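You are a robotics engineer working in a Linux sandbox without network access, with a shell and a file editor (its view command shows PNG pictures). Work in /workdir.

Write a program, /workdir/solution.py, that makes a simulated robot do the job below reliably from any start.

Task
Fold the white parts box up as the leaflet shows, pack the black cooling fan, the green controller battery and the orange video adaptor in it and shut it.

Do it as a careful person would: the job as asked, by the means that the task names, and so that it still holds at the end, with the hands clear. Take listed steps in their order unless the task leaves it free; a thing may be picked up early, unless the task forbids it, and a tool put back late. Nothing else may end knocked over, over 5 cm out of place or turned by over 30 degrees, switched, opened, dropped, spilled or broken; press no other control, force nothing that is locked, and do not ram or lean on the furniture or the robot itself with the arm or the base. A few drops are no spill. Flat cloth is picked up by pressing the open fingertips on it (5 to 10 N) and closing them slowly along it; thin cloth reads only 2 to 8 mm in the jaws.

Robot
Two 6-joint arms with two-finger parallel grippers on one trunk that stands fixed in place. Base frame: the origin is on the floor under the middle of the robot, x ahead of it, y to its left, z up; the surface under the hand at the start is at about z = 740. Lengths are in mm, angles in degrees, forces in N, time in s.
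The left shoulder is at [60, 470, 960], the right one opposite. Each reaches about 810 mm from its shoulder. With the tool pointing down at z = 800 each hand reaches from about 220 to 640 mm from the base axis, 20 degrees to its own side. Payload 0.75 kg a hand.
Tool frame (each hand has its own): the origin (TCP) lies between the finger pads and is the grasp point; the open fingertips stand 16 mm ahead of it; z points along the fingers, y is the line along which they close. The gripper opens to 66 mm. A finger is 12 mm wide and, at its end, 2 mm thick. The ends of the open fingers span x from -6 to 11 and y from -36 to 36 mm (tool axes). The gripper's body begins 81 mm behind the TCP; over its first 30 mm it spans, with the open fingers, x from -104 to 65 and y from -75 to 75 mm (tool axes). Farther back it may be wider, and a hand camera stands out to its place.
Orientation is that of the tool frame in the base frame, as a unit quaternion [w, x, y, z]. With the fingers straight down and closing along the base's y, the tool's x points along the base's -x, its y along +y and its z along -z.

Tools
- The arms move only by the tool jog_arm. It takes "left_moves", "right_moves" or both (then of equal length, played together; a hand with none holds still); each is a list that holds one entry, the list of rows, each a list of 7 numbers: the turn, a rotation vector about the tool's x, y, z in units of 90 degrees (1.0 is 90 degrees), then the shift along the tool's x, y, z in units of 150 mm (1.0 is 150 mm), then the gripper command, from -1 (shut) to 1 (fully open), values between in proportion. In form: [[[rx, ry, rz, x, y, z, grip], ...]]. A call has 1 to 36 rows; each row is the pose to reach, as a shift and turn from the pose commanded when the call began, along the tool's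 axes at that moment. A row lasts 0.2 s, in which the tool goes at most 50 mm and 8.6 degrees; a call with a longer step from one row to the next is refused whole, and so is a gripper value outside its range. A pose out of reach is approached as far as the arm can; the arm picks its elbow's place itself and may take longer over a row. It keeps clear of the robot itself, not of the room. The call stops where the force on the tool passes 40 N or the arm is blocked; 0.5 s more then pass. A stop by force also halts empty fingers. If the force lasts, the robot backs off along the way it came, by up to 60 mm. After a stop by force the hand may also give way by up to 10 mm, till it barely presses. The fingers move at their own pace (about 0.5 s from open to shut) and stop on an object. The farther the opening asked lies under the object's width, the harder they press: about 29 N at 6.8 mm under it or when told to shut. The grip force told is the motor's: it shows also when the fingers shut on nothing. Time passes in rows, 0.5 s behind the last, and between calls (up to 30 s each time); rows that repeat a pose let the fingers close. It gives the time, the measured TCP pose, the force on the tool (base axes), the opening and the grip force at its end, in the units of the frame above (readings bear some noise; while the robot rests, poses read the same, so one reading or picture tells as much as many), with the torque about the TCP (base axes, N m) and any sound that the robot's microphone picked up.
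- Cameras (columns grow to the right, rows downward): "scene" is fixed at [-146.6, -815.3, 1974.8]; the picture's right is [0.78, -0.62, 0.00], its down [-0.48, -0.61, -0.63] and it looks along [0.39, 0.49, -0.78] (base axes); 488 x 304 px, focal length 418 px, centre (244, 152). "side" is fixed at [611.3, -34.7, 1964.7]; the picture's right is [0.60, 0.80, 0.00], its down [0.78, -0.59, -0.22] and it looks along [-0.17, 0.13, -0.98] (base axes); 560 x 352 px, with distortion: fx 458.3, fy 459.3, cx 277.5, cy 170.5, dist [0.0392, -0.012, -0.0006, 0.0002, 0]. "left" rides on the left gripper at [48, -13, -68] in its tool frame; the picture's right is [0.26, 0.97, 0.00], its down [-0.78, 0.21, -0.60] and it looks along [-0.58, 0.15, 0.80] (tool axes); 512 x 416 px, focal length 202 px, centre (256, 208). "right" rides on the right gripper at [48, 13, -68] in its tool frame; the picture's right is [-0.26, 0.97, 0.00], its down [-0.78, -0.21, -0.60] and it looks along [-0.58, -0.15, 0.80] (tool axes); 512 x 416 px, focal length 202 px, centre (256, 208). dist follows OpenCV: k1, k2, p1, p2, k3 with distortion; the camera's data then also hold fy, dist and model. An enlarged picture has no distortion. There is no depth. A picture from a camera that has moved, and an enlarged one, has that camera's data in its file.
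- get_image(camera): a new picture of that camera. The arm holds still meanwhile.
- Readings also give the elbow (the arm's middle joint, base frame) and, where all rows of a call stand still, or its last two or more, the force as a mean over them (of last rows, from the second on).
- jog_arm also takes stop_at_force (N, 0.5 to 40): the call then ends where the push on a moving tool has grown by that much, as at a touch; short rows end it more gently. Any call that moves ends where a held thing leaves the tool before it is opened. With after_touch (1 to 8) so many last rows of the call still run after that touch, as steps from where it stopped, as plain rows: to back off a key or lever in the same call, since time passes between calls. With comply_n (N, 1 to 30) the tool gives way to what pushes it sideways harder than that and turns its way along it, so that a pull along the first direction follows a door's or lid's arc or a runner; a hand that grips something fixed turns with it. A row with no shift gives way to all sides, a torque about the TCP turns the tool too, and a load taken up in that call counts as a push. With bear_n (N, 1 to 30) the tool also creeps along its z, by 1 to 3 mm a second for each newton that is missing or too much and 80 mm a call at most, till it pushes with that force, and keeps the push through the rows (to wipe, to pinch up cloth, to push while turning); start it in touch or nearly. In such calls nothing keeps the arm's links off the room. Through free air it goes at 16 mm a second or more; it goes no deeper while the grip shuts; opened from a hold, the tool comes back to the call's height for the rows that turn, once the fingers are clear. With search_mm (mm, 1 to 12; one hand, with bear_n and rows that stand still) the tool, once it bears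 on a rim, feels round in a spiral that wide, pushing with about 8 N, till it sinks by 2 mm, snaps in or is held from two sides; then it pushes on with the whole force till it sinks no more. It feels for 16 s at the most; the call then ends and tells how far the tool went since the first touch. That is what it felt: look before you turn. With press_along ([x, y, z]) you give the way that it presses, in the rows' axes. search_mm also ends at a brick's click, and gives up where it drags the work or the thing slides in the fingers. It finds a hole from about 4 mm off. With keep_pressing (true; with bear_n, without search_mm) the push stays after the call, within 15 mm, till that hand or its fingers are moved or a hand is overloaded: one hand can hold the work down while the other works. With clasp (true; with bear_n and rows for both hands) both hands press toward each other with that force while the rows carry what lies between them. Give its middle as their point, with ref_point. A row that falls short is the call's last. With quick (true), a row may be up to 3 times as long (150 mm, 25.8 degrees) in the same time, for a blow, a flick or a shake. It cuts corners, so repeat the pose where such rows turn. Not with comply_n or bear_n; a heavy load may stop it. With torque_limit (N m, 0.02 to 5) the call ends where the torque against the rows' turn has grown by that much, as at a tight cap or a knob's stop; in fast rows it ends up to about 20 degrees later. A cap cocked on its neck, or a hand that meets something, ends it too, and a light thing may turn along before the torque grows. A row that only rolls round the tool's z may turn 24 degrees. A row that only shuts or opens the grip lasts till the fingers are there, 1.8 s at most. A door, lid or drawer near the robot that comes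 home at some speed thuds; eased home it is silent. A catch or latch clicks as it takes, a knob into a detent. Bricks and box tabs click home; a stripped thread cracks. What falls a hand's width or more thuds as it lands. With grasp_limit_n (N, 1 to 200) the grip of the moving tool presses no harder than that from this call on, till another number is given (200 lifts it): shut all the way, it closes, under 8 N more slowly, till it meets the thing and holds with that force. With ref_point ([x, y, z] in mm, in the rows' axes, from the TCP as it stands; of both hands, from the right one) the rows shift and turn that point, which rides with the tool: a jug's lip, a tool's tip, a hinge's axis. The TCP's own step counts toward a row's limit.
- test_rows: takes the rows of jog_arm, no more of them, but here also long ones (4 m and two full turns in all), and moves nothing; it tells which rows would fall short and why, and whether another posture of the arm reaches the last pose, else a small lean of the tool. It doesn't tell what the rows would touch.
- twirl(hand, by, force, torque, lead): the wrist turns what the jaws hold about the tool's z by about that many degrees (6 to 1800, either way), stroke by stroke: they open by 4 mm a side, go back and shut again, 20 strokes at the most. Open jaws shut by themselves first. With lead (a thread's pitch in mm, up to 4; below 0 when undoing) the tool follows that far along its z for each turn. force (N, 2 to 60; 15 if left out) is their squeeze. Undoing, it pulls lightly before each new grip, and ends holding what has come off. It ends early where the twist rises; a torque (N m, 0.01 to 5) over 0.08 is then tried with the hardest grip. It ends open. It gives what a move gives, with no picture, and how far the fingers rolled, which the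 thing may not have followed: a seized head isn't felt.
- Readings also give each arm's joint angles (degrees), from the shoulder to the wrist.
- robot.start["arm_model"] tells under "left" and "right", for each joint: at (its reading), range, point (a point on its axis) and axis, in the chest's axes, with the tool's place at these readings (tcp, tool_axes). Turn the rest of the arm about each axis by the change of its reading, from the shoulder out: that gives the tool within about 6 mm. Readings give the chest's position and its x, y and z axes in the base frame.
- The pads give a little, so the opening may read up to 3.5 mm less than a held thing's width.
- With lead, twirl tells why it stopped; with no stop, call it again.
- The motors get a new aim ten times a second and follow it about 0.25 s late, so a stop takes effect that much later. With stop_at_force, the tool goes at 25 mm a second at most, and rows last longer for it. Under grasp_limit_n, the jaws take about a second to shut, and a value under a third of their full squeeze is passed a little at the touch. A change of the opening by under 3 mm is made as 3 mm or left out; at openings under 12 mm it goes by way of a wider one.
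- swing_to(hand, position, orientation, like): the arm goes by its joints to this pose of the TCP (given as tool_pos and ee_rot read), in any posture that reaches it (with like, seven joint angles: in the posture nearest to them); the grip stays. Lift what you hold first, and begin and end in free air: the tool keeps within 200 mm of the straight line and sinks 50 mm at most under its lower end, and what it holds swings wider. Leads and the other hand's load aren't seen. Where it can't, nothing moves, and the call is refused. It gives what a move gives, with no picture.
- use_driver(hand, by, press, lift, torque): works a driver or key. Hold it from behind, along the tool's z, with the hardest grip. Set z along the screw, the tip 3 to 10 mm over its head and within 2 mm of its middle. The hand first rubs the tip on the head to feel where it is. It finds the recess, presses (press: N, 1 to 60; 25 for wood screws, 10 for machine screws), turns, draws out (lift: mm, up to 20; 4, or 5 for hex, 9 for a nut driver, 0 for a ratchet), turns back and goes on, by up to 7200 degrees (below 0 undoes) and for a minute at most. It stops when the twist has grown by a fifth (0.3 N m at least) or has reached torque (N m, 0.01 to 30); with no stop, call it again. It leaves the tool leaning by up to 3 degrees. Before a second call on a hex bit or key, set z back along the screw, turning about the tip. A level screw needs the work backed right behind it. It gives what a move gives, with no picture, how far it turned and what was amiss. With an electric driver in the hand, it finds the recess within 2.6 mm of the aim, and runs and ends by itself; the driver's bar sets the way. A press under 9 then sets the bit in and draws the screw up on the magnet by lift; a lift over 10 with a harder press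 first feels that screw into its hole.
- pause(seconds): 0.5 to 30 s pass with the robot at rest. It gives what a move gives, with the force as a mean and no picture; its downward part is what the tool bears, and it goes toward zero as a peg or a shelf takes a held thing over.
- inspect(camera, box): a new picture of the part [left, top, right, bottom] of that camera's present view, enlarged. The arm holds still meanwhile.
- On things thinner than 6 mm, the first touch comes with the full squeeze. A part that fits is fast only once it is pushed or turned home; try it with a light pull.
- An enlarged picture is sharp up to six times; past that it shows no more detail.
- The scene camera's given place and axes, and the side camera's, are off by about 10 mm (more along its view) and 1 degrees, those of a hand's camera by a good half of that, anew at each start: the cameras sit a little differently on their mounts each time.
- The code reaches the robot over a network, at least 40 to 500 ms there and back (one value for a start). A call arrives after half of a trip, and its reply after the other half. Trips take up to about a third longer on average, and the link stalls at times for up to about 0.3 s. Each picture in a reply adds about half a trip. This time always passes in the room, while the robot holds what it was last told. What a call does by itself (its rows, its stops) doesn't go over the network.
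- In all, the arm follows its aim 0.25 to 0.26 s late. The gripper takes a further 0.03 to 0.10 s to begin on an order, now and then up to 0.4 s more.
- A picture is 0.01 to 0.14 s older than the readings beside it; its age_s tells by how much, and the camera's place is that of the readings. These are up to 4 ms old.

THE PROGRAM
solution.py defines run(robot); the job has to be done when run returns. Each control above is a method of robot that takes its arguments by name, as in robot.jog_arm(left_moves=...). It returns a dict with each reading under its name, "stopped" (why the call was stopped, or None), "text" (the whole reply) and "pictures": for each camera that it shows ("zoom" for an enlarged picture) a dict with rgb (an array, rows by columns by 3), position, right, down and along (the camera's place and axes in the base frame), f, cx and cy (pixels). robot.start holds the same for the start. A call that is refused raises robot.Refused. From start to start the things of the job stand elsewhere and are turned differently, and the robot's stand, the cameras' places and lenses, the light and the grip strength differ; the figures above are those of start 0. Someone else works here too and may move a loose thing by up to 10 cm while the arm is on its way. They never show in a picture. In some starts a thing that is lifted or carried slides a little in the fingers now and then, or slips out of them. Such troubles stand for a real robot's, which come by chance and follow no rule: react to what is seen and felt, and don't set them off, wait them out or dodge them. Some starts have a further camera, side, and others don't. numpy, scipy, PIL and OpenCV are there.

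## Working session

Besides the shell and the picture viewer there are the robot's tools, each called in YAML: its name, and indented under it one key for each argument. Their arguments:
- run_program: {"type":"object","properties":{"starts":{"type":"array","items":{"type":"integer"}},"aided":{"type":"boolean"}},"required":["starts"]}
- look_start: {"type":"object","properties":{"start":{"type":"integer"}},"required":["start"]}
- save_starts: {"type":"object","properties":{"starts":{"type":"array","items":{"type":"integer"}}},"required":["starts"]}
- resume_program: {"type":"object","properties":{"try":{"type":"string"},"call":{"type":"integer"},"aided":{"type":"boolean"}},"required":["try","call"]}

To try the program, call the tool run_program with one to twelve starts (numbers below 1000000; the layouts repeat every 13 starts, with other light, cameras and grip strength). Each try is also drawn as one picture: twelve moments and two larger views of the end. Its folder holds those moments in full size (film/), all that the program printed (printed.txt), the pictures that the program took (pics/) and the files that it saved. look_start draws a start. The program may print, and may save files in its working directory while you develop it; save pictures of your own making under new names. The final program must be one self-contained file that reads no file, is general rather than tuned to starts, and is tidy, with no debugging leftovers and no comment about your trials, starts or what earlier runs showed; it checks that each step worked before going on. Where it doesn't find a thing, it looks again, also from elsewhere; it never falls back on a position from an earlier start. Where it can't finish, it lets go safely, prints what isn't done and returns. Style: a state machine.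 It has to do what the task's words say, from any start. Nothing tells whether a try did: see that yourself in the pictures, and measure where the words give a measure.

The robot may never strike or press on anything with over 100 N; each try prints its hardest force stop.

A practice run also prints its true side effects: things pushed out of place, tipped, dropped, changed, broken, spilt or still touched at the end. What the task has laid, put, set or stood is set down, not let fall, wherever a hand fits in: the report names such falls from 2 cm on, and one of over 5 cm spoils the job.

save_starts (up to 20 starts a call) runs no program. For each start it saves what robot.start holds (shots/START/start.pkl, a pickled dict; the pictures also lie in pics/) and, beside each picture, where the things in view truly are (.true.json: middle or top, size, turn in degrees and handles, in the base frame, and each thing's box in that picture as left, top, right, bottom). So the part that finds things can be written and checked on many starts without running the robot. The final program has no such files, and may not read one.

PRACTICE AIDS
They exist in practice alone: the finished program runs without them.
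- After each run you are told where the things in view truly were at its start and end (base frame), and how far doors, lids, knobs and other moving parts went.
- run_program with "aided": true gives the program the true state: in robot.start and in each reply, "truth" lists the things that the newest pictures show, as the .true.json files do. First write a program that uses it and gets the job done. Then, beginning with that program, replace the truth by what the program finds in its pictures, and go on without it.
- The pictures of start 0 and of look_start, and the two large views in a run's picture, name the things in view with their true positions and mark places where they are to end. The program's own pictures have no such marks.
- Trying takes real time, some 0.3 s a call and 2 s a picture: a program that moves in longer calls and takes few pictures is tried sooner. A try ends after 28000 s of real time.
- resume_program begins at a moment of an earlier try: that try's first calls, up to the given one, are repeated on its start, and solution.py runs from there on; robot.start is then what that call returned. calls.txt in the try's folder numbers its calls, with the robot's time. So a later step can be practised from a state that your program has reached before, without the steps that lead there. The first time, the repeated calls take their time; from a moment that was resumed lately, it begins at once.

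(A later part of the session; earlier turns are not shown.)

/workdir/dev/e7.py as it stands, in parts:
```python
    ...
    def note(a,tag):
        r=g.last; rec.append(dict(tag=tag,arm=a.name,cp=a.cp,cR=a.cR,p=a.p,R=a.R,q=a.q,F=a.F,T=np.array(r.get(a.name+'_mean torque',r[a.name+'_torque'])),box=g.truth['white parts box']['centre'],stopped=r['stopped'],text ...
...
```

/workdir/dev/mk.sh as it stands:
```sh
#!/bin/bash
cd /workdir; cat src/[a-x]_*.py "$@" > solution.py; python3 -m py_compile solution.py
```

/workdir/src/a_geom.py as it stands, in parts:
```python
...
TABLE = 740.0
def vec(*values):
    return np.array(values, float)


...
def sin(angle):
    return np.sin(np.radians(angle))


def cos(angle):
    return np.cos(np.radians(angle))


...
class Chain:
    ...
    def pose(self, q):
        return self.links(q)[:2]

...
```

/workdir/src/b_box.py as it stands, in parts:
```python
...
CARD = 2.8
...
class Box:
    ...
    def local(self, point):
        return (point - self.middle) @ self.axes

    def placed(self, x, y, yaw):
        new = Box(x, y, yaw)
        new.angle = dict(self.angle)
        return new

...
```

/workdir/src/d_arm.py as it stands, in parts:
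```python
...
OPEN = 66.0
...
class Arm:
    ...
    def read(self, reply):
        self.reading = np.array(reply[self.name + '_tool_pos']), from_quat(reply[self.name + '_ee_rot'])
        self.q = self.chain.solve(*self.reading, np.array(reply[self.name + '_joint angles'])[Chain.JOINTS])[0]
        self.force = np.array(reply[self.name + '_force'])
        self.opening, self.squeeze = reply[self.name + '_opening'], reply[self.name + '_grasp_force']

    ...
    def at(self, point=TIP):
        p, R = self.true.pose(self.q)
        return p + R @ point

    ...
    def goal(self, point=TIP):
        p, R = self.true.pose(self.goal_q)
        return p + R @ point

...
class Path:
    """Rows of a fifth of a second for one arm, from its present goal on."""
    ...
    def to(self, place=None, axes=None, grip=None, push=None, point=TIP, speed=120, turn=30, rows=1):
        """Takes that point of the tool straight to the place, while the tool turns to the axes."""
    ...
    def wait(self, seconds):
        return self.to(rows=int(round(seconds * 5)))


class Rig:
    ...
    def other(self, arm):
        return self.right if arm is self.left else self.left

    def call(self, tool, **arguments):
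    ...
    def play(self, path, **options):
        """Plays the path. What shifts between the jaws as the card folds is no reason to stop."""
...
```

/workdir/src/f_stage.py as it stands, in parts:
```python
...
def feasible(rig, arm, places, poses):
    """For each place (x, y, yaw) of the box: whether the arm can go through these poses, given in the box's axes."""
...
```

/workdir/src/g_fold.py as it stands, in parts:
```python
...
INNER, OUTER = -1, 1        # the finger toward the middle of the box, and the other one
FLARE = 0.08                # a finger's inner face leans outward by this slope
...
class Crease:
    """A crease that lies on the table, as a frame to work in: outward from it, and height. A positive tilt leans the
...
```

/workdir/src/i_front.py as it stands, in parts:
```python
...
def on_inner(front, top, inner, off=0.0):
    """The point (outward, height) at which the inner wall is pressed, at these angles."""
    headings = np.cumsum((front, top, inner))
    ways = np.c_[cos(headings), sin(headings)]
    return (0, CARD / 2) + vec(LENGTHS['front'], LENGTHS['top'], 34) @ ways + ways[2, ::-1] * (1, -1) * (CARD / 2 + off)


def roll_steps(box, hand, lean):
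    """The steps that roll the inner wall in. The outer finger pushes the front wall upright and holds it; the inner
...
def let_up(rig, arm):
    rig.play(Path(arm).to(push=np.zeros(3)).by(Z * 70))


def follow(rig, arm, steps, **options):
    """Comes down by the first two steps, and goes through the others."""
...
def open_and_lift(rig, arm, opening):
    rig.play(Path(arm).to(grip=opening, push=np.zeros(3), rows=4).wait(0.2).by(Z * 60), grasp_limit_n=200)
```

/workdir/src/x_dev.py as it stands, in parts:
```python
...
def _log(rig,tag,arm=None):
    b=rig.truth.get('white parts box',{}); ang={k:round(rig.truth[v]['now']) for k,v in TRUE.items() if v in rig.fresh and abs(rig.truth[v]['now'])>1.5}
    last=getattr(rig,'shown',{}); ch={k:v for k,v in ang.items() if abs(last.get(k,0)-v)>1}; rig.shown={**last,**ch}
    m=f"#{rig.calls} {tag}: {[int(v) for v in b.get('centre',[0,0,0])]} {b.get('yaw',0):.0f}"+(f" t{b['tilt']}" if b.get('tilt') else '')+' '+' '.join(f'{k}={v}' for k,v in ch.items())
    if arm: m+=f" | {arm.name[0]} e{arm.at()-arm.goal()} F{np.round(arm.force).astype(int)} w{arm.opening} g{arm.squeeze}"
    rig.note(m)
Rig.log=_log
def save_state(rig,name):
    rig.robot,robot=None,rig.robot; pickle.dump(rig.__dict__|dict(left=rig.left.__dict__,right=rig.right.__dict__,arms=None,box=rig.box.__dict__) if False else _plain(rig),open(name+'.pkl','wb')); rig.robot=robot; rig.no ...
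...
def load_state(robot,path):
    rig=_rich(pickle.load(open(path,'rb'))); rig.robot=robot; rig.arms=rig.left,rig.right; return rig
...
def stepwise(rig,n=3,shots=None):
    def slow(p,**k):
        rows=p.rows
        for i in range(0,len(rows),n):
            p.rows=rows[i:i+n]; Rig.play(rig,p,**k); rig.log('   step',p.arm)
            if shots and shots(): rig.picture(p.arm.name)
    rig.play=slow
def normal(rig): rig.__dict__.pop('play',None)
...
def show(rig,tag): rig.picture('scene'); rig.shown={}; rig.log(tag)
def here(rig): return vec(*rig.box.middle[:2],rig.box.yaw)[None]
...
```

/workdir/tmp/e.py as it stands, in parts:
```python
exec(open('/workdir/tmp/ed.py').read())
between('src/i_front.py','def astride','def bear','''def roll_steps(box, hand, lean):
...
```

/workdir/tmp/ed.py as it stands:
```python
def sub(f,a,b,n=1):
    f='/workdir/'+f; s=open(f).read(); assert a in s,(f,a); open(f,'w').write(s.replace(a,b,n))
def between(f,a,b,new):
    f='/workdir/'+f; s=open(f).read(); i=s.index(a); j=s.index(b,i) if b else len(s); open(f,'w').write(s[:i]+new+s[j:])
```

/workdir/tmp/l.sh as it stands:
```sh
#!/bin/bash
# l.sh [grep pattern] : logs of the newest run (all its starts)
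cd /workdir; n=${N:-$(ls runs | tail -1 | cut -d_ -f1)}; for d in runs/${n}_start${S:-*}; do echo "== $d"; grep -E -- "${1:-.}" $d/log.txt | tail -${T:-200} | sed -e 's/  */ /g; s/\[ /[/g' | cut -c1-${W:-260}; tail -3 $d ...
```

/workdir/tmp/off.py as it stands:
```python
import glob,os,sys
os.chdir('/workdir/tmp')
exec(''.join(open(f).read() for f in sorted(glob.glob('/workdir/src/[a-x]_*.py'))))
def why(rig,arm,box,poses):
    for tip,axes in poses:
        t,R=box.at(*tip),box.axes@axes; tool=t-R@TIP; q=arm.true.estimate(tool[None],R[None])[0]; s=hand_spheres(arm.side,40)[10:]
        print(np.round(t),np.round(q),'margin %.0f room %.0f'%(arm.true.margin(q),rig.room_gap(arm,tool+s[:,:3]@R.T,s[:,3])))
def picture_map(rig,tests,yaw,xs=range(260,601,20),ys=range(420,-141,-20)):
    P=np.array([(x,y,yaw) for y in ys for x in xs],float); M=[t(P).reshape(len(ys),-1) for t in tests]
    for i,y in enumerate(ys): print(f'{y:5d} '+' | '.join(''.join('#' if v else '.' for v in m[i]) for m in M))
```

View /workdir/runs/050_start1/film.png

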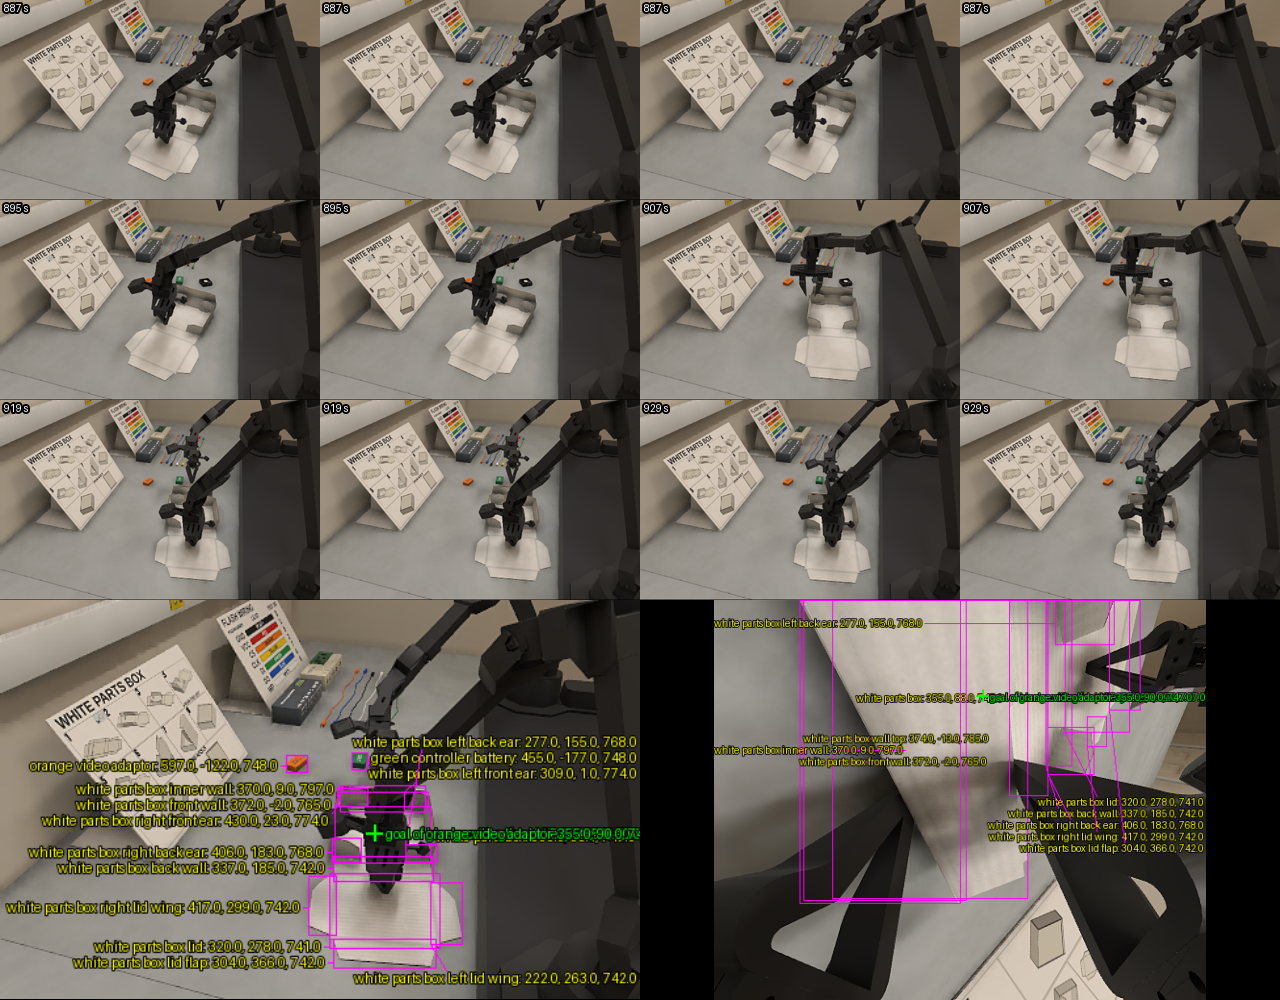

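```bash
cd /workdir; tail -5 runs/050_start1/calls.txt | cut -c1-400; ls runs/050_start1 runs/050_start1/film
```

```text
463 923.8 s jog_arm
464 925.4 s jog_arm
465 926.9 s jog_arm
466 928.1 s jog_arm
467 929.2 s jog_arm
runs/050_start1:
calls.txt
film
film.png
log.txt
pics
printed.txt
ready.pkl
solution.py
view00.pkl
view01.pkl
view02.pkl

runs/050_start1/film:
00_887s.png
01_887s.png
02_887s.png
03_887s.png
04_895s.png
05_895s.png
06_907s.png
07_907s.png
08_919s.png
09_919s.png
10_929s.png
11_929s.png
```

```bash
cd /workdir; python3 - <<'E'
exec(open('tmp/ed.py').read())
sub('src/x_dev.py',"""w{arm.opening} g{arm.squeeze}"
""","""w{arm.opening} g{arm.squeeze}"
    if arm and np.any(rig.other(arm).push): o=rig.other(arm); m+=f" || e{o.at()-o.goal()} F{np.round(o.force).astype(int)}"
""")
E
cat > dev/f8.py <<'E'
@guarded
def run(robot):
    rig=load_state(robot,'/workdir/runs/050_start1/ready.pkl'); L,R=rig.arms
    steps=roll_steps(rig.box,-1,-12)
    for s in steps: rig.note(rig.box.local(s[0]),s[2])
    stepwise(rig,1); follow(rig,R,steps); rig.play(Path(R).to(grip=0).wait(0.6)); normal(rig); open_and_lift(rig,R,55)
    rig.log('L',L); let_up(rig,L); rig.log('L',L); rig.locate(R); show(rig,'end'); save_state(rig,'rolled')
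E
dev/mk.sh dev/f8.py
```

```text
(no output)
```

resume_program:
  try: "050_start1"
  call: 459
  aided: true

```text
start 1: the program ran to its end; ended at 976 s after 54 calls; force stops 0; side effects: none; picture: runs/051_start1/film.png
truly, at the start (base frame, mm): white parts box middle [445.0, 85.0, 741.0], turned 8.0 degrees; black cooling fan middle [330.0, -191.0, 748.0], turned -58.0 degrees; white parts box inside top [445.0, 86.0, 743.0], turned 8.0 degrees; green controller battery middle [455.0, -177.0, 748.0], turned 96.0 degrees; orange video adaptor middle [597.0, -122.0, 748.0], turned -104.0 degrees; white parts box left side middle [337.0, 69.0, 741.0], turned to 0.0 degrees (shut 90.0, open 0.0); white parts box left back ear middle [323.0, 167.0, 741.0], turned to 0.0 degrees (shut 90.0, open 0.0); white parts box left front ear middle [351.0, -32.0, 741.0], turned to -0.0 degrees (shut 90.0, open 0.0); white parts box back wall middle [431.0, 183.0, 741.0], turned to -0.0 degrees (shut 90.0, open 0.0); white parts box front wall middle [459.0, -14.0, 741.0], turned to -0.0 degrees (shut 90.0, open 0.0); white parts box wall top middle [463.0, -39.0, 741.0], turned to -0.0 degrees (shut 90.0, open 0.0); white parts box left lid wing middle [319.0, 265.0, 741.0], turned to 0.0 degrees (shut 90.0, open 0.0); white parts box inner wall middle [466.0, -65.0, 741.0], turned to 0.0 degrees (shut 90.0, open 0.0); white parts box lid middle [418.0, 276.0, 741.0], turned to 0.0 degrees (shut 90.0, open 0.0); white parts box right side middle [553.0, 100.0, 741.0], turned to 0.0 degrees (shut 90.0, open 0.0); white parts box right back ear middle [539.0, 198.0, 741.0], turned to 0.0 degrees (shut 90.0, open 0.0)
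truly, at the end (base frame, mm): white parts box middle [354.0, 80.0, 742.0], turned 10.0 degrees; black cooling fan middle [330.0, -191.0, 748.0], turned -58.0 degrees; white parts box inside top [353.0, 82.0, 743.0], turned 10.0 degrees; green controller battery middle [455.0, -177.0, 748.0], turned 96.0 degrees; orange video adaptor middle [597.0, -122.0, 748.0], turned -104.0 degrees; white parts box inner wall middle [367.0, 1.0, 791.0], turned to 60.2 degrees (shut 90.0, open 0.0); white parts box wall top middle [371.0, -20.0, 781.0], turned to 50.1 degrees (shut 90.0, open 0.0); white parts box front wall middle [369.0, -8.0, 760.0], turned to 53.9 degrees (shut 90.0, open 0.0); white parts box left front ear middle [307.0, -6.0, 767.0], turned to 82.2 degrees (shut 90.0, open 0.0); white parts box lid middle [320.0, 271.0, 741.0], turned to 0.2 degrees (shut 90.0, open 0.0); white parts box right front ear middle [427.0, 15.0, 767.0], turned to 82.2 degrees (shut 90.0, open 0.0); white parts box back wall middle [336.0, 178.0, 742.0], turned to -0.2 degrees (shut 90.0, open 0.0); white parts box right back ear middle [404.0, 174.0, 767.0], turned to 66.7 degrees (shut 90.0, open 0.0); white parts box left back ear middle [276.0, 147.0, 767.0], turned to 75.4 degrees (shut 90.0, open 0.0); white parts box right lid wing middle [417.0, 291.0, 742.0], turned to 0.4 degrees (shut 90.0, open 0.0); white parts box left side middle [265.0, 65.0, 764.0], turned to 82.7 degrees (shut 90.0, open 0.0)
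truly, parts that move: white parts box left side turns from 90 (shut) to 0 (open) degrees: 0 at the start, 0 to 92 on the way, 82.7 at the end; white parts box left back ear turns from 90 (shut) to 0 (open) degrees: 0 at the start, 0 to 75.5 on the way, 75.4 at the end; white parts box left front ear turns from 90 (shut) to 0 (open) degrees: -0 at the start, -0 to 102.3 on the way, 82.2 at the end; white parts box back wall turns from 90 (shut) to 0 (open) degrees: -0 at the start, -0.4 to 0.8 on the way, -0.2 at the end; white parts box front wall turns from 90 (shut) to 0 (open) degrees: -0 at the start, -0 to 90 on the way, 53.9 at the end; white parts box wall top turns from 90 (shut) to 0 (open) degrees: -0 at the start, -0 to 96.5 on the way, 50.1 at the end; white parts box left lid wing turns from 90 (shut) to 0 (open) degrees: 0 at the start, 0 to 0.3 on the way, 0.3 at the end; white parts box inner wall turns from 90 (shut) to 0 (open) degrees: 0 at the start, 0 to 121.3 on the way, 60.2 at the end
```

```bash
cd /workdir; tmp/l.sh
```

```text
== runs/051_start1
919s [0. -86.2 92. ] 66.0
919s [0. -86.2 47. ] 66.0
919s [0. -73.2 47. ] 66.0
919s [0. -66.1 51.9] 66.0
919s [0. -58. 54.9] 66.0
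919s [0. -49.5 55.8] 66.0
919s [0. -60.3 52.8] 48.9
919s [0. -58. 48.5] 46.6
919s [0. -56.9 45.1] 44.9
919s [0. -56.5 41.5] 43.1
919s [0. -56.7 36.6] 41.5
919s [0. -57.6 31.8] 39.0
919s [-0. -59.3 27.4] 35.4
919s [0. -61.6 23.4] 31.0
919s [0. -64.8 20.6] 28.5
919s [0. -66.6 17.7] 24.3
919s [0. -68.2 17. ] 19.2
919s [0. -69.8 16.5] 14.4
919s [0. -71.8 16.2] 10.4
919s [0. -73.8 16. ] 6.4
920s #460 step: [353, 79, 741] 10 | r e[5.7 2.5 9.9] F[-8 -7 2] w66.1 g0.2 || e[-2. -0.3 -1.2] F[3 -2 19]
921s #461 step: [353, 79, 741] 10 | r e[5.8 2.6 10. ] F[-7 -6 1] w66.1 g0.1 || e[-2. -0.3 -1.2] F[2 -2 19]
922s #462 step: [353, 79, 741] 10 | r e[4.3 0.4 8.3] F[1 1 5] w66.1 g0.0 || e[-2. -0.3 -1.2] F[2 -2 19]
923s #463 step: [353, 79, 742] 10 | r e[3.9 0.6 8. ] F[-2 -2 3] w66.1 g0.0 || e[-2. -0.3 -1.2] F[2 -2 18]
924s #464 step: [353, 79, 742] 10 | r e[3.6 1.3 6.5] F[-2 -3 4] w66.1 g0.1 || e[-2. -0.3 -1.2] F[2 -1 19]
925s #465 step: [353, 79, 742] 10 | r e[1.9 1.7 2.6] F[2 0 3] w66.1 g0.1 || e[-2. -0.3 -1.2] F[2 -1 18]
926s #466 step: [353, 79, 742] 10 | r e[-1.1 0.7 -0.3] F[1 1 3] w66.1 g0.1 || e[-2. -0.3 -1.2] F[2 -2 19]
927s #467 step: [353, 79, 742] 10 | r e[-1.9 0.5 -1.5] F[-7 -7 2] w66.1 g0.0 || e[-2. -0.2 -1.2] F[1 -1 19]
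928s #468 step: [353, 79, 742] 10 | r e[-3.2 1. -0.8] F[-8 -8 3] w66.1 g0.1 || e[-2. -0.2 -1.2] F[3 -1 19]
929s #469 step: [353, 79, 742] 10 front=54 | r e[-3.7 -0.5 -2.8] F[-7 -7 2] w66.1 g0.0 || e[-2. -0.2 -1.2] F[2 -2 18]
930s #470 step: [353, 79, 742] 10 t1 front ear+=81 front=60 | r e[-3.5 -0.5 -2. ] F[-8 -8 3] w66.1 g0.1 || e[-2. -0.2 -1.2] F[2 -2 18]
931s #471 step: [353, 79, 742] 10 t1 front ear+=83 front ear-=83 front=68 | r e[-3.3 -0.2 -0.8] F[-7 -10 2] w66.1 g0.0 || e[-2. -0.2 -1.2] F[1 -2 18]
932s #472 step: [353, 79, 743] 10 t1 front ear+=85 front ear-=85 front=75 | r e[-3.4 0.3 -0.5] F[-6 -11 2] w66.1 g0.0 || e[-2. -0.2 -1.2] F[1 -1 19]
932s #473 step: [353, 79, 742] 10 t1 front ear+=91 front ear-=91 front=80 | r e[-3.3 -1. -1.1] F[-8 -13 4] w66.1 g0.0 || e[-2. -0.2 -1.2] F[2 -2 18]
933s #474 step: [353, 79, 741] 10 front ear+=100 front ear-=100 front=87 top=59 | r e[-3. -1.7 -2.4] F[-9 -12 4] w66.1 g0.0 || e[-2. -0.2 -1.2] F[2 -1 18]
935s #475 step: [353, 79, 741] 10 | r e[-2.1 -0.5 -3. ] F[9 5 1] w58.0 g3.2 || e[-2. -0.2 -1.2] F[1 0 19]
936s #476 step: [355, 81, 741] 10 front ear+=83 front ear-=83 front=64 top=79 inner=5 | r e[2.6 -8.4 -5.2] F[0 -8 7] w53.3 g17.7 || e[-1.4 1.3 -1.4] F[1 1 20]
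937s #477 step: [355, 81, 741] 10 front ear+=87 front ear-=87 top=86 | r e[2.7 -8.6 -5.4] F[-2 -11 0] w51.8 g17.5 || e[-1.5 1.5 -1.4] F[1 0 21]
938s #478 step: [355, 81, 742] 10 front ear+=92 front ear-=92 front=67 | r e[2.4 -6.4 -3.5] F[-5 -11 3] w51.8 g17.2 || e[-1.5 1.4 -1.4] F[1 0 20]
939s #479 step: [355, 81, 742] 10 front ear+=94 front ear-=94 top=89 inner=8 | r e[2.3 -6.5 -3.9] F[-5 -13 4] w50.6 g16.7 || e[-1.5 1.4 -1.4] F[1 0 20]
941s #480 step: [355, 81, 742] 10 front ear+=96 front ear-=96 top=92 | r e[1.9 -5.7 -4. ] F[-5 -14 3] w49.9 g17.4 || e[-1.5 1.4 -1.4] F[1 1 19]
942s #481 step: [355, 81, 742] 10 t1 front=69 top=95 | r e[2.3 -5.2 -2.7] F[-5 -13 3] w49.1 g21.4 || e[-1.6 1.4 -1.4] F[1 0 20]
943s #482 step: [355, 81, 742] 10 t1 front ear+=99 front ear-=99 front=72 | r e[1.8 -4.1 -2.5] F[-5 -12 3] w49.1 g20.8 || e[-1.6 1.3 -1.3] F[-1 0 18]
944s #483 step: [355, 81, 742] 10 t1 inner=15 | r e[1.8 -3.7 -1.5] F[-6 -12 4] w48.6 g27.8 || e[-1.6 1.4 -1.3] F[1 0 18]
945s #484 step: [355, 81, 742] 10 front ear+=101 front ear-=101 front=74 top=88 inner=22 | r e[1.9 -3.1 -1.1] F[-6 -10 4] w48.4 g27.0 || e[-1.6 1.4 -1.3] F[1 1 19]
946s #485 step: [355, 81, 741] 10 top=85 inner=27 | r e[2. -2.4 0. ] F[-4 -10 4] w48.1 g25.8 || e[-1.6 1.4 -1.3] F[0 0 19]
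947s #486 step: [355, 81, 741] 10 front=76 top=81 inner=34 | r e[2.1 -1.7 1.4] F[-6 -12 7] w47.7 g24.5 || e[-1.6 1.4 -1.3] F[1 0 17]
948s #487 step: [355, 81, 741] 10 front=78 top=70 inner=48 | r e[2.1 -0.7 2.5] F[-4 -9 6] w46.6 g27.7 || e[-1.6 1.3 -1.3] F[-1 2 20]
949s #488 step: [355, 81, 741] 10 top=58 inner=63 | r e[2.2 -0. 3.7] F[-6 -10 8] w45.4 g23.7 || e[-1.6 1.3 -1.3] F[0 1 18]
950s #489 step: [355, 81, 741] 10 side-=92 front=82 top=41 inner=83 | r e[2.2 1.2 4.3] F[-4 -8 8] w42.8 g23.3 || e[-1.6 1.3 -1.3] F[1 1 18]
951s #490 step: [355, 81, 742] 10 side-=89 front ear+=89 front ear-=89 front=84 top=18 inner=116 | r e[2.2 0.1 0.6] F[-4 -8 4] w36.5 g22.9 || e[-1.6 1.2 -1.3] F[0 -1 20]
952s #491 step: [354, 81, 742] 10 top=16 inner=121 | r e[1.5 0.9 0.4] F[-4 -10 4] w35.1 g21.1 || e[-1.8 1. -1.2] F[1 0 20]
 !! stopped in row 1 (right hand): the held thing left the tool; the commanded pose is now the measured one
955s #493 step: [354, 80, 742] 10 front=88 top=65 inner=93 | l e[-2. 0.9 -1.4] F[2 -2 21] w0.0 g22.5 || e[-2.3 -2.4 -4.8] F[2 6 -1]
955s #493 step: [354, 80, 742] 10 | r e[-2.3 -2.4 -4.8] F[2 6 -1] w28.4 g0.2 || e[-2. 0.9 -1.4] F[2 -2 21]
956s #494 step: [354, 80, 742] 10 top=69 | r e[-4.7 -1.9 -4.7] F[9 18 -4] w25.6 g0.8 || e[-2.1 0.9 -1.4] F[4 -2 20]
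957s #495 step: [354, 80, 742] 10 top=71 inner=91 | r e[-4.7 -0.9 -2.9] F[9 17 -3] w23.2 g1.2 || e[-2.1 0.9 -1.4] F[2 -2 19]
958s #496 step: [354, 80, 741] 10 inner=93 | r e[-4.4 -1.3 -2.5] F[9 16 -4] w19.6 g1.2 || e[-2. 0.9 -1.4] F[2 -3 20]
959s #497 step: [354, 80, 741] 10 top=74 | r e[-4.5 -1.1 -2. ] F[10 18 -6] w19.3 g1.6 || e[-2.1 0.9 -1.3] F[2 -2 20]
960s #498 step: [354, 80, 741] 10 inner=95 | r e[-4.3 -0.9 -1.8] F[9 18 -5] w16.7 g1.8 || e[-2.1 0.9 -1.3] F[3 -2 21]
961s #499 step: [354, 80, 741] 10 inner=97 | r e[-4.7 -0.3 -1.5] F[10 18 0] w15.5 g4.8 || e[-2.1 0.9 -1.3] F[2 -1 20]
962s #500 step: [354, 80, 742] 10 top=71 inner=102 | r e[-4.8 0.4 -1.2] F[8 16 1] w13.3 g6.1 || e[-2.1 0.9 -1.3] F[3 -3 20]
964s #501 step: [354, 80, 741] 10 front=90 inner=106 | r e[-4.7 0.5 -1.1] F[9 16 0] w11.3 g5.5 || e[-2.1 0.9 -1.3] F[1 -2 19]
 !! stopped in row 1 (right hand): the held thing left the tool; the commanded pose is now the measured one
967s #503 step: [354, 80, 742] 10 inner=110 | l e[-2.2 0.9 -1.3] F[2 -4 19] w0.0 g22.4 || e[-5.1 0.7 -0.9] F[1 1 0]
967s #503 step: [354, 80, 742] 10 | r e[-5.1 0.7 -0.9] F[1 1 0] w8.3 g24.1 || e[-2.2 0.9 -1.3] F[2 -4 19]
968s #504 step: [354, 80, 741] 10 | r e[-5.1 1.7 -0.9] F[7 14 -4] w8.6 g9.9 || e[-2.1 1. -1.4] F[2 -3 19]
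968s #505 step: [354, 80, 742] 10 | r e[-5.2 1.6 -0.9] F[9 16 -6] w8.3 g28.8 || e[-2.1 1. -1.4] F[2 -4 21]
969s #506 step: [354, 80, 742] 10 | r e[-5.2 1.6 -0.7] F[7 16 -5] w8.3 g29.3 || e[-2.1 0.9 -1.3] F[2 -2 21]
970s #507 step: [354, 80, 742] 10 | r e[-5.2 1.6 -0.6] F[8 15 -5] w8.3 g29.0 || e[-2.1 0.9 -1.3] F[2 -2 21]
971s #508 step: [354, 80, 742] 10 | r e[-5.1 1.7 -0.6] F[8 16 -6] w8.3 g29.1 || e[-2.1 0.9 -1.3] F[3 -3 20]
973s #509 L: [354, 80, 742] 10 front ear+=82 front ear-=82 front=54 top=50 inner=60 | l e[-2.1 1. -1.3] F[2 -3 21] w0.0 g22.4
975s #510 L: [354, 80, 742] 10 side-=83 | l e[-0.2 0.5 -0.9] F[0 0 -6] w0.0 g22.2
975s #513 end: [354, 80, 742] 10 side-=83 front ear+=82 front ear-=82 back ear+=67 back ear-=75 front=54 top=50 inner=60
975s saved rolled after call 513
```

```bash
cd /workdir; N=042 W=200 tmp/l.sh; cat dev/f4.py; N=041 W=200 T=50 tmp/l.sh
```

```text
== runs/042_start1
689s #337 --- top -1 at 1: [428, 278, 742] -24 
698s level -1.4 -1.2 gap -0.0
704s #344 closed: [426, 274, 741] -24 | l e[-1.7 -1.4 0. ] F[-1 0 24] w60.7 g8.9
709s planned [56.9 42.1 56.1] inside 12.4
709s A inside 2.2 z 3.3 tilt 43.8
709s #345 cranked: [427, 292, 742] -22 top=38 inner=14 | l e[1.1 9.8 -3.1] F[-1 -6 18] w48.4 g6.5
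713s #346 released: [426, 296, 742] -22 top=16 inner=2 | l e[-3.7 -0.8 -0.5] F[0 0 -6] w66.1 g0.0
714s #350 --- top -1 at 18: [426, 296, 742] -22 
728s #358 closed: [426, 296, 741] -22 | l e[0.6 2.5 -1.3] F[3 -1 23] w61.0 g8.1
736s planned [73.8 42. 53. ] inside 16.4
736s A inside 10.1 z 3.3 tilt 43.5
736s #359 cranked: [429, 315, 742] -20 top=58 inner=14 | l e[6.6 14.3 -3. ] F[-2 -2 14] w49.1 g4.5
739s #360 released: [432, 326, 742] -20 top=28 inner=2 | l e[2.1 -0.4 1. ] F[0 0 -8] w65.5 g0.1
741s #364 --- top -1 at 30: [432, 326, 742] -20 
756s planned 145 inside 18.4 w 12.3
756s #372 folded: [435, 342, 742] -18 front ear+=80 front ear-=80 top=124 inner=9 | l e[4. 11.2 -2.7] F[-8 -2 13] w10.6 g0.1
756s A inside 13.6 z 3.2 tilt 43.5
768s #374 released: [434, 343, 742] -18 front ear+=68 front ear-=69 top=73 inner=4 | l e[1.1 0.3 0.3] F[0 0 -7] w66.1 g0.0
770s #378 --- top -1 at 77: [434, 343, 742] -18 
770s saved top after call 378
771s #381 --- front -1 at 0: [434, 343, 742] -18 
780s level -1.2 -1.0 gap 0.0
786s #388 closed: [433, 341, 742] -18 top=87 | l e[0.7 5.4 -0.3] F[-2 2 23] w49.5 g9.0
791s planned [48. 42. 48.3] inside 4.1
791s A inside -1.7 z 3.2 tilt 43.7
791s #389 cranked: [431, 354, 741] -16 front ear+=76 front ear-=76 front=46 top=91 inner=2 | l e[-1. 8.9 -2.5] F[-8 -5 15] w43.4 g8.7
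795s #390 released: [430, 354, 742] -17 front ear+=68 front ear-=69 front=18 top=74 inner=4 | l e[-2.6 3.7 -0.7] F[-1 0 -7] w66.1 g0.1
796s #394 --- front -1 at 18: [430, 354, 742] -17 
810s #402 closed: [430, 354, 741] -17 front=21 | l e[-0. 4.9 -1.5] F[-2 3 24] w59.4 g8.0
818s planned [75.8 42. 50.2] inside 18.0
818s A inside -1.1 z 3.8 tilt 43.6
818s #403 cranked: [436, 386, 741] -15 side+=72 side-=72 front ear+=80 front ear-=80 front=66 top=68 inner=2 | l e[3.8 15.7 -5. ] F[-2 -1 9] w39.1 g6.8
823s #404 released: [435, 387, 742] -15 front ear+=68 front ear-=69 front=37 top=70 | l e[0.2 0.9 1.8] F[1 -1 -6] w66.1 g0.0
824s #408 --- front -1 at 37: [435, 387, 742] -15 
837s planned 93 inside 24.7 w 42.3
837s #416 folded: [435, 398, 741] -14 side+=74 side-=74 front ear+=114 front ear-=114 front=95 top=54 | l e[2.8 10.5 -2.3] F[-4 -5 15] w40.1 g0.1
837s A inside 23.8 z 2.5 tilt 34.7
849s #418 released: [435, 399, 742] -14 front ear+=76 front ear-=76 front=54 top=61 | l e[1.1 0.1 0.7] F[1 -1 -7] w66.1 g0.1
851s #422 --- front -1 at 54: [435, 399, 742] -14 
851s saved front after call 422
854s #426 step: [435, 399, 742] -14 | l e[3. -3.6 7.3] F[1 -1 4] w66.1 g0.0
855s #428 step: [435, 399, 742] -14 | l e[0.1 -0.5 -0.5] F[-2 0 3] w66.1 g0.1
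856s #430 step: [435, 399, 742] -14 | l e[-1. -0.1 -1.3] F[2 -1 2] w66.1 g0.1
859s #432 step: [435, 401, 741] -14 top=74 | l e[-0.9 -0.8 0.5] F[6 -5 0] w63.0 g0.1
861s #434 step: [436, 406, 741] -14 side+=76 side-=76 front ear+=95 front ear-=95 front=66 top=84 inner=6 | l e[-1.6 -0.7 0.6] F[6 -4 2] w57.1 g0.2
863s #436 step: [436, 408, 741] -14 side+=86 side-=86 front ear+=121 front ear-=121 front=87 | l e[-3.3 -3.9 -0.8] F[2 -2 7] w54.2 g0.0
865s #438 step: [437, 412, 741] -14 side+=92 side-=92 front=91 top=87 inner=8 | l e[-3.8 -7.5 2.3] F[-2 -4 17] w43.9 g0.0
867s #440 step: [438, 412, 741] -14 top=84 inner=12 | l e[-3.4 -9. 10.5] F[-10 -3 37] w42.1 g11.3
 !! stopped in row 3 (left hand): the force on the tool passed its limit at 51 N (the readings are from after the stop); the commanded pose is now the measured one
FAILED stopped in row 3 (left hand): the force on the tool passed its limit at 51 N (the readings are from after the stop); the commanded pose is now the measured one
TRIES=[(16,8,30,2),(22,6,30,2),(22,10,20,2),(14,6,40,2)]
def fold_flap(rig,L,name,later,target,first,k0=0):
    over=first
    for attempt in range(7):
        hand=(1,-1)[stage(rig,L,[flap_poses(name,h) for h in(1,-1)],[[flap_poses(n,h) for h in(1,-1)] for n in later])]
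        c=Crease(rig.box,name,hand); rig.reach(L,c.at(10,85),c.axes(0)); rig.locate(L); c=Crease(rig.box,name,hand)
        rig.log(f'--- {name} {hand} at {c.angle:.0f}')
        if c.angle>target: return
        if c.angle<8: p=TRIES[(attempt+k0)%4]; rig.note('try',p); scoop(rig,L,c,*p)
        elif c.angle<33: scoop(rig,L,c,24,8,20,4)
        else: fold_over(rig,L,c,over,10); over+=8
        rig.picture('scene'); rig.box=true_box(rig)
@guarded
def run(robot):
    rig=cached_rig(robot); L=rig.left
    names=sorted(('side+','side-'),key=lambda n:Crease(rig.box,n).origin[0])
    for i,name in enumerate(names): fold_flap(rig,L,name,names[i+1:],85,150,i+int(rig.box.middle[0])%2*2)
    save_state(rig,'sides')
== runs/041_start1
689s #337 --- top -1 at 1: [428, 278, 742] -24 
698s level -1.3 -1.0 gap -0.0
704s #344 closed: [426, 274, 741] -24 | l e[-3. -2.9 -0. ] F[-4 3 20] w57.8 g8.9
709s planned [52.9 41.9 54.7] inside 9.5
709s A inside -1.6 z 3.6 tilt 43.5
709s #345 cranked: [427, 281, 741] -26 top=36 inner=13 | l e[-14.7 -9.8 -3.4] F[-3 -5 13] w45.9 g9.0
714s #346 scooped: [432, 291, 742] -26 top=14 | l e[-3.3 1.4 -1.1] F[0 1 -6] w65.9 g0.1
715s #350 --- top -1 at 13: [432, 291, 742] -26 
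727s #356 closed: [432, 291, 741] -26 | l e[0.7 2. -1.5] F[0 0 23] w61.0 g8.1
734s planned [67.4 42. 53.6] inside 13.7
734s A inside -2.0 z 4.0 tilt 43.2
734s #357 cranked: [437, 303, 742] -26 top=43 inner=8 | l e[-9.1 -10.6 -3.8] F[-6 -2 12] w45.5 g8.1
739s #358 scooped: [439, 311, 742] -26 top=22 | l e[1.4 -1. 1.1] F[1 0 -7] w65.9 g0.0
740s #362 --- top -1 at 22: [439, 311, 742] -26 
754s #370 closed: [439, 311, 741] -26 | l e[0.4 4.6 -1.4] F[1 0 20] w61.2 g8.3
762s planned [78.2 42. 50.3] inside 16.0
762s A inside -1.4 z 4.2 tilt 43.6
762s #371 cranked: [447, 328, 742] -27 top=59 | l e[-8.3 -8.5 -3.6] F[-6 -2 12] w42.1 g7.3
766s #372 scooped: [450, 339, 742] -26 top=30 | l e[2.7 0.5 1.1] F[0 -1 -8] w66.1 g0.1
767s #376 --- top -1 at 31: [450, 339, 742] -26 
781s #384 closed: [450, 339, 742] -26 top=53 inner=6 | l e[3.4 12.2 -1.4] F[2 4 26] w42.1 g4.5
FAILED the finger missed the edge of the top
```

```bash
cd /workdir; python3 - <<'E'
exec(open('tmp/ed.py').read())
between('src/i_front.py','def roll_steps','def bear','''def roll_steps(box, hand, leans):
    """The steps that roll the inner wall in. The outer finger pushes the front wall upright and holds it; the inner
    one lays the inner wall on the ears and takes it down behind them. Its tabs meet the floor on the way, so the
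    hand rocks at the end, to let it rise over them."""
    crease, front = Crease(box, 'front', hand, leans[0]), box.angle['front']

    def wall(angle):
        return vec(cos(angle), sin(angle)) * 36 + vec(sin(angle), 1 - cos(angle)) * CARD / 2

    points = [wall(front) + (13, 45), wall(front) + (13, 0)] + [wall(angle) for angle in np.linspace(front, 91, 4)]
    steps = [(*crease.pose(OUTER, crease.at(*point), -50, OPEN), OPEN, -min(index // 2, 3) * crease.out)
             for index, point in enumerate(points)]
    points = [on_inner(90, 55, 0, 6)] + [on_inner(90, top, 0) for top in (55, 64, 73, 82, 90)]
    plan = [(point, np.degrees(np.arctan((point[1] - 35) / (point[0] - 1))), crease.out + Z) for point in points]
    plan += [(on_inner(90, 90, inner), np.interp(inner, (0, 58), (-17, 9)), 1.5 * Z) for inner in (12, 24, 36, 48, 58)]
    plan += [(vec(out, 17), tilt, 0.7 * Z) for out, tilt in np.linspace((-22, 5), (-7, -4), 5)]
    for point, tilt, push in plan:
        crease.lean = np.interp(point[1], (20, 70), leans[::-1])
        corner = (CARD / 2, 47) - point
        across, up = corner @ (cos(tilt), sin(tilt)), corner @ (-sin(tilt), cos(tilt))
        opening = max(corner[0] / cos(tilt), across - FLARE * up) - 1
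        steps.append((*crease.pose(INNER, crease.at(*point), tilt, opening), opening, -3 * push))
    return steps


''')
E
cat > tmp/a.py <<'E'
exec(open('/workdir/tmp/off.py').read())
rig=load_state(None,'/workdir/runs/050_start1/ready.pkl'); L,R=rig.arms; flat=rig.box.placed(0,0,0)
def poses(h,l): return [(s[0]-Z*TABLE,s[1]) for s in roll_steps(flat,h,l)]
LE=[(a,b) for a in(0,12,-12,24,-24) for b in(0,12,-12,24,-24) if abs(a-b)<25]
print([(h,l) for l in LE for h in(1,-1) if feasible(rig,R,here(rig),poses(h,l))[0]])
def T(arm,yaw): return lambda P:np.any([feasible(rig,arm,P+(0,0,yaw),poses(h,l)) for h in(1,-1) for l in LE],0)
picture_map(rig,[T(R,-30),T(R,-15),T(R,0),T(R,15),T(R,30)],0,ys=range(200,-1,-20))
picture_map(rig,[T(L,150),T(L,165),T(L,180),T(L,195),T(L,210)],0,ys=range(360,-1,-30))
why(rig,R,rig.box,poses(-1,(-12,-12)))
E
python3 tmp/a.py
```

```text
[(-1, (0, -12)), (-1, (0, -24)), (-1, (12, -12)), (-1, (-12, -12)), (-1, (-12, -24))]
  200 .................. | .................. | .................. | .................. | ..................
  180 .................. | .................. | .................. | .................. | ..................
  160 .................. | .................. | .................. | .................. | ###...............
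  140 .................. | .................. | .................. | .###.............. | #####.............
  120 .................. | .................. | .####............. | .######........... | #######...........
  100 ..##.............. | ####.............. | #######........... | #########......... | #########.........
   80 ..###............. | #######........... | #########......... | ##########........ | ###########.......
   60 ..#####........... | #########......... | ###########....... | ############...... | ############......
   40 ..#######......... | ###########....... | ############...... | #############..... | #############.....
   20 ..########........ | ############...... | #############..... | ##############.... | #############.....
    0 ..##########...... | ##############.... | ###############... | ###############... | #############.....
  360 ##############.... | .................. | .................. | .................. | ..################
  330 ##############.... | ################.. | ################## | ################## | ..################
  300 #############..... | ################.. | ################## | ################## | ..################
  270 #############..... | ################.. | ################## | ################## | ..################
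  240 #############..... | ################.. | ################## | ################## | ..################
  210 #############..... | ################.. | ################## | ################## | ..################
  180 #############..... | ################.. | ################## | ################## | ..################
  150 #############..... | ################.. | ################## | ################## | ..################
  120 #############..... | ################.. | ################## | ################## | ..################
   90 #############..... | ################.. | ################## | ################## | ..###############.
   60 #############..... | ################.. | #################. | #################. | ..#############...
   30 #############..... | ################.. | ################.. | ###############... | ..############....
    0 #############..... | ###############... | ##############.... | #############..... | ..##########......
[370. -17. 839.] [ 43.  29. 106.  93.  30. -40.] margin 41 room 125
[370. -17. 794.] [ 43.  36. 106. 104.  30. -52.] margin 34 room 111
[368.  -4. 794.] [ 45.  37. 104. 103.  29. -50.] margin 33 room 109
[367.   2. 798.] [ 45.  36. 103. 102.  28. -48.] margin 34 room 109
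[365.  10. 802.] [ 46.  37. 102. 101.  28. -46.] margin 33 room 108
[364.  18. 803.] [ 47.  37. 100. 100.  27. -44.] margin 33 room 107
[365.  12. 796.] [ 46.  38. 102. 110.  31. -54.] margin 32 room 107
[365.  14. 793.] [ 47.  37. 100.  95.  25. -40.] margin 33 room 106
[364.  16. 790.] [ 50.  37.  96.  70.  21. -15.] margin 33 room 105
[364.  17. 788.] [52. 38. 92. 42. 23. 12.] margin 32 room 103
[364.  18. 784.] [54. 39. 86. 21. 29. 32.] margin 31 room 102
[364.  18. 782.] [56. 41. 80.  9. 37. 43.] margin 29 room 100
[364.  18. 777.] [58. 44. 75.  2. 43. 48.] margin 26 room 98
[364.  17. 772.] [59. 47. 70. -2. 50. 51.] margin 23 room 96
[365.  15. 767.] [60. 50. 64. -6. 57. 53.] margin 20 room 94
[365.  13. 763.] [61. 54. 58. -9. 64. 54.] margin 16 room 93
[365.  10. 761.] [ 62.  57.  53. -11.  70.  54.] margin 13 room 92
[366.   9. 758.] [61. 54. 59. -9. 64. 54.] margin 16 room 93
[366.   7. 757.] [60. 52. 63. -8. 60. 54.] margin 18 room 94
[366.   5. 757.] [60. 50. 66. -7. 56. 54.] margin 20 room 95
[367.   3. 757.] [59. 49. 69. -5. 53. 53.] margin 21 room 96
[367.   1. 757.] [58. 47. 72. -4. 49. 52.] margin 23 room 97
```

```bash
cd /workdir; cat > dev/f8.py <<'E'
@guarded
def run(robot):
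    rig=load_state(robot,'/workdir/runs/050_start1/ready.pkl'); L,R=rig.arms
    steps=roll_steps(rig.box,-1,(-12,-12))
    stepwise(rig,4); follow(rig,R,steps,grasp_limit_n=12); rig.play(Path(R).to(grip=0).wait(0.6)); save_state(rig,'pinched')
    stepwise(rig,1)
    rig.play(Path(R).to(push=-25*Z,rows=5))
    rig.note(rig.call('pause',seconds=1).keys())
    normal(rig); open_and_lift(rig,R,55)
    rig.log('L',L); let_up(rig,L); rig.log('L',L); rig.locate(R); show(rig,'end'); save_state(rig,'rolled')
E
dev/mk.sh dev/f8.py
```

```text
(no output)
```

resume_program:
  try: "050_start1"
  call: 459
  aided: true

```text
start 1: the program crashed; ended at 944 s after 16 calls; force stops 0; side effects: parts box front is still touched; parts box inner is still touched; parts box lid is still touched; picture: runs/052_start1/film.png
truly, at the start (base frame, mm): white parts box middle [445.0, 85.0, 741.0], turned 8.0 degrees; black cooling fan middle [330.0, -191.0, 748.0], turned -58.0 degrees; white parts box inside top [445.0, 86.0, 743.0], turned 8.0 degrees; green controller battery middle [455.0, -177.0, 748.0], turned 96.0 degrees; orange video adaptor middle [597.0, -122.0, 748.0], turned -104.0 degrees; white parts box left side middle [337.0, 69.0, 741.0], turned to 0.0 degrees (shut 90.0, open 0.0); white parts box left back ear middle [323.0, 167.0, 741.0], turned to 0.0 degrees (shut 90.0, open 0.0); white parts box left front ear middle [351.0, -32.0, 741.0], turned to -0.0 degrees (shut 90.0, open 0.0); white parts box back wall middle [431.0, 183.0, 741.0], turned to -0.0 degrees (shut 90.0, open 0.0); white parts box front wall middle [459.0, -14.0, 741.0], turned to -0.0 degrees (shut 90.0, open 0.0); white parts box wall top middle [463.0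, -39.0, 741.0], turned to -0.0 degrees (shut 90.0, open 0.0); white parts box left lid wing middle [319.0, 265.0, 741.0], turned to 0.0 degrees (shut 90.0, open 0.0); white parts box inner wall middle [466.0, -65.0, 741.0], turned to 0.0 degrees (shut 90.0, open 0.0); white parts box lid middle [418.0, 276.0, 741.0], turned to 0.0 degrees (shut 90.0, open 0.0); white parts box right side middle [553.0, 100.0, 741.0], turned to 0.0 degrees (shut 90.0, open 0.0); white parts box right back ear middle [539.0, 198.0, 741.0], turned to 0.0 degrees (shut 90.0, open 0.0)
truly, at the end (base frame, mm): white parts box middle [353.0, 79.0, 742.0], turned 10.0 degrees; black cooling fan middle [330.0, -191.0, 748.0], turned -58.0 degrees; white parts box inside top [353.0, 81.0, 743.0], turned 10.0 degrees; green controller battery middle [455.0, -177.0, 748.0], turned 96.0 degrees; orange video adaptor middle [597.0, -122.0, 748.0], turned -104.0 degrees; white parts box inner wall middle [365.0, 12.0, 788.0], turned to 9.5 degrees (shut 90.0, open 0.0); white parts box wall top middle [369.0, -13.0, 783.0], turned to 96.4 degrees (shut 90.0, open 0.0); white parts box front wall middle [368.0, -6.0, 762.0], turned to 63.4 degrees (shut 90.0, open 0.0); white parts box lid middle [320.0, 270.0, 741.0], turned to 0.1 degrees (shut 90.0, open 0.0); white parts box left front ear middle [308.0, -4.0, 765.0], turned to 87.5 degrees (shut 90.0, open 0.0); white parts box right front ear middle [423.0, 16.0, 765.0], turned to 87.5 degrees (shut 90.0, open 0.0); white parts box back wall middle [336.0, 177.0, 741.0], turned to -0.1 degrees (shut 90.0, open 0.0); white parts box right lid wing middle [417.0, 289.0, 742.0], turned to 0.4 degrees (shut 90.0, open 0.0); white parts box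 left lid wing middle [222.0, 255.0, 742.0], turned to 0.3 degrees (shut 90.0, open 0.0); white parts box right back ear middle [401.0, 172.0, 764.0], turned to 66.7 degrees (shut 90.0, open 0.0); white parts box left back ear middle [278.0, 147.0, 764.0], turned to 75.4 degrees (shut 90.0, open 0.0)
truly, parts that move: white parts box left side turns from 90 (shut) to 0 (open) degrees: 0 at the start, 0 to 90.1 on the way, 89.7 at the end; white parts box left back ear turns from 90 (shut) to 0 (open) degrees: 0 at the start, 0 to 75.4 on the way, 75.4 at the end; white parts box left front ear turns from 90 (shut) to 0 (open) degrees: -0 at the start, -0 to 94.4 on the way, 87.5 at the end; white parts box back wall turns from 90 (shut) to 0 (open) degrees: -0 at the start, -0.1 to 1.3 on the way, -0.1 at the end; white parts box front wall turns from 90 (shut) to 0 (open) degrees: -0 at the start, -0 to 82.8 on the way, 63.4 at the end; white parts box wall top turns from 90 (shut) to 0 (open) degrees: -0 at the start, -0 to 96.4 on the way, 96.4 at the end; white parts box left lid wing turns from 90 (shut) to 0 (open) degrees: 0 at the start, 0 to 0.3 on the way, 0.3 at the end; white parts box inner wall turns from 90 (shut) to 0 (open) degrees: 0 at the start, 0 to 16 on the way, 9.5 at the end
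Traceback (most recent call last):
  File "solution.py", line 1282, in run
    try: f(robot)
         ~^^^^^^^
  File "solution.py", line 1348, in run
    stepwise(rig,4); follow(rig,R,steps,grasp_limit_n=12); rig.play(Path(R).to(grip=0).wait(0.6)); save_state(rig,'pinched')
                                                                                                   ~~~~~~~~~~^^^^^^^^^^^^^^^
  File "solution.py", line 1255, in save_state
    rig.robot,robot=None,rig.robot; pickle.dump(rig.__dict__|dict(left=rig.left.__dict__,right=rig.right.__dict__,arms=None,box=rig.box.__dict__) if False else _plain(rig),open(name+'.pkl','wb')); rig.robot=robot; rig.note('saved',name,'after call',rig.calls)
                                    ~~~~~~~~~~~^^^^^^^^^^^^^^^^^^^^^^^^^^^^^^^^^^^^^^^^^^^^^^^^^^^^^^^^^^^^^^^^^^^^^^^^^^^^^^^^^^^^^^^^^^^^^^^^^^^^^^^^^^^^^^^^^^^^^^^^^^^^^^^^^^^^^^^^^^^^^^^^^^^^
AttributeError: Can't get local object 'stepwise.<locals>.slow'
```

```bash
cd /workdir; W=170 tmp/l.sh
```

```text
== runs/052_start1
921s #460 step: [353, 79, 741] 10 | r e[2.9 -0.1 10.7] F[1 0 3] w66.1 g0.2 || e[-2. -0.3 -1.2] F[3 -2 19]
922s #461 step: [353, 79, 741] 10 | r e[1.8 0.3 9.6] F[0 -1 3] w66.1 g0.1 || e[-2. -0.3 -1.2] F[2 -2 19]
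924s #462 step: [353, 79, 742] 10 | r e[3.7 2. 9.1] F[-5 -6 4] w66.1 g0.1 || e[-2. -0.3 -1.2] F[1 -2 19]
925s #463 step: [353, 79, 742] 10 | r e[2.7 2. 3.3] F[-3 -3 4] w66.1 g0.2 || e[-2. -0.3 -1.2] F[2 -2 19]
926s #464 step: [353, 79, 742] 10 | r e[0.7 2.3 2. ] F[-2 -1 2] w66.1 g0.1 || e[-2. -0.3 -1.2] F[3 -2 19]
927s #465 step: [353, 79, 742] 10 t1 front ear+=81 front=58 | r e[-3.2 -0.9 -2.8] F[0 -2 -5] w66.1 g0.1 || e[-2. -0.2 -1.2] F[2 -1 19]
929s #466 step: [353, 79, 741] 10 front ear+=94 front ear-=94 front=83 | r e[-2.5 -3.2 -4.2] F[-6 -12 5] w66.1 g0.0 || e[-2. -0.2 -1.2] F[2 -1 19]
930s #467 step: [353, 79, 742] 10 front ear+=86 front ear-=86 front=70 top=76 inner=6 | r e[-1.9 -5.2 -6.2] F[0 -5 -4] w56.3 g10.3 || e[-2. -0.2 -1.2] F[2 -2 20]
932s #468 step: [353, 79, 742] 10 front ear+=91 front ear-=91 front=73 top=87 inner=8 | r e[-2.1 -4.1 -6.7] F[-2 -9 4] w52.4 g10.3 || e[-2.1 -0.1 -1.2] F[1 0 18]
933s #469 step: [353, 79, 743] 10 t1 front ear+=89 front ear-=89 top=93 inner=15 | r e[-1.9 -3.3 -3.6] F[-4 -10 4] w49.0 g10.5 || e[-2.1 -0.1 -1.2] F[2 -2 18]
935s #470 step: [353, 79, 741] 10 side-=90 | r e[-1.6 -4. -2.9] F[-6 -11 6] w48.8 g10.0 || e[-2.1 -0.3 -1.2] F[3 -2 18]
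937s #471 step: [353, 79, 741] 10 front=75 inner=12 | r e[-0.9 -3.2 -0.6] F[-8 -14 9] w46.8 g11.1 || e[-2. -0.1 -1.2] F[3 -1 18]
939s #472 step: [353, 79, 741] 10 top=95 inner=9 | r e[-1.2 -0. 3.4] F[5 13 4] w46.1 g11.5 || e[-2. -0.2 -1.2] F[1 0 18]
940s #473 step: [353, 79, 741] 10 front=71 | r e[-1.6 3. 5.4] F[6 13 3] w46.1 g11.1 || e[-2. -0.3 -1.2] F[2 -1 18]
942s #474 step: [353, 79, 742] 10 front=64 | r e[-1.6 3.4 5.4] F[8 13 2] w46.1 g11.4 || e[-2.1 -0.3 -1.2] F[1 -2 19]
944s #475 step: [353, 79, 742] 10 | r e[-1.6 3.2 5.4] F[8 13 2] w46.1 g10.7 || e[-2.1 -0.3 -1.2] F[0 -2 19]
    rig.robot,robot=None,rig.robot; pickle.dump(rig.__dict__|dict(left=rig.left.__dict__,right=rig.right.__dict__,arms=None,box=rig.box.__dict__) if False else _plain(rig),open(name+'.pkl','wb')); rig.robot=robot; rig.note('saved',name,'after call',rig.calls)
                                    ~~~~~~~~~~~^^^^^^^^^^^^^^^^^^^^^^^^^^^^^^^^^^^^^^^^^^^^^^^^^^^^^^^^^^^^^^^^^^^^^^^^^^^^^^^^^^^^^^^^^^^^^^^^^^^^^^^^^^^^^^^^^^^^^^^^^^^^^^^^^^^^^^^^^^^^^^^^^^^^
AttributeError: Can't get local object 'stepwise.<locals>.slow'
```

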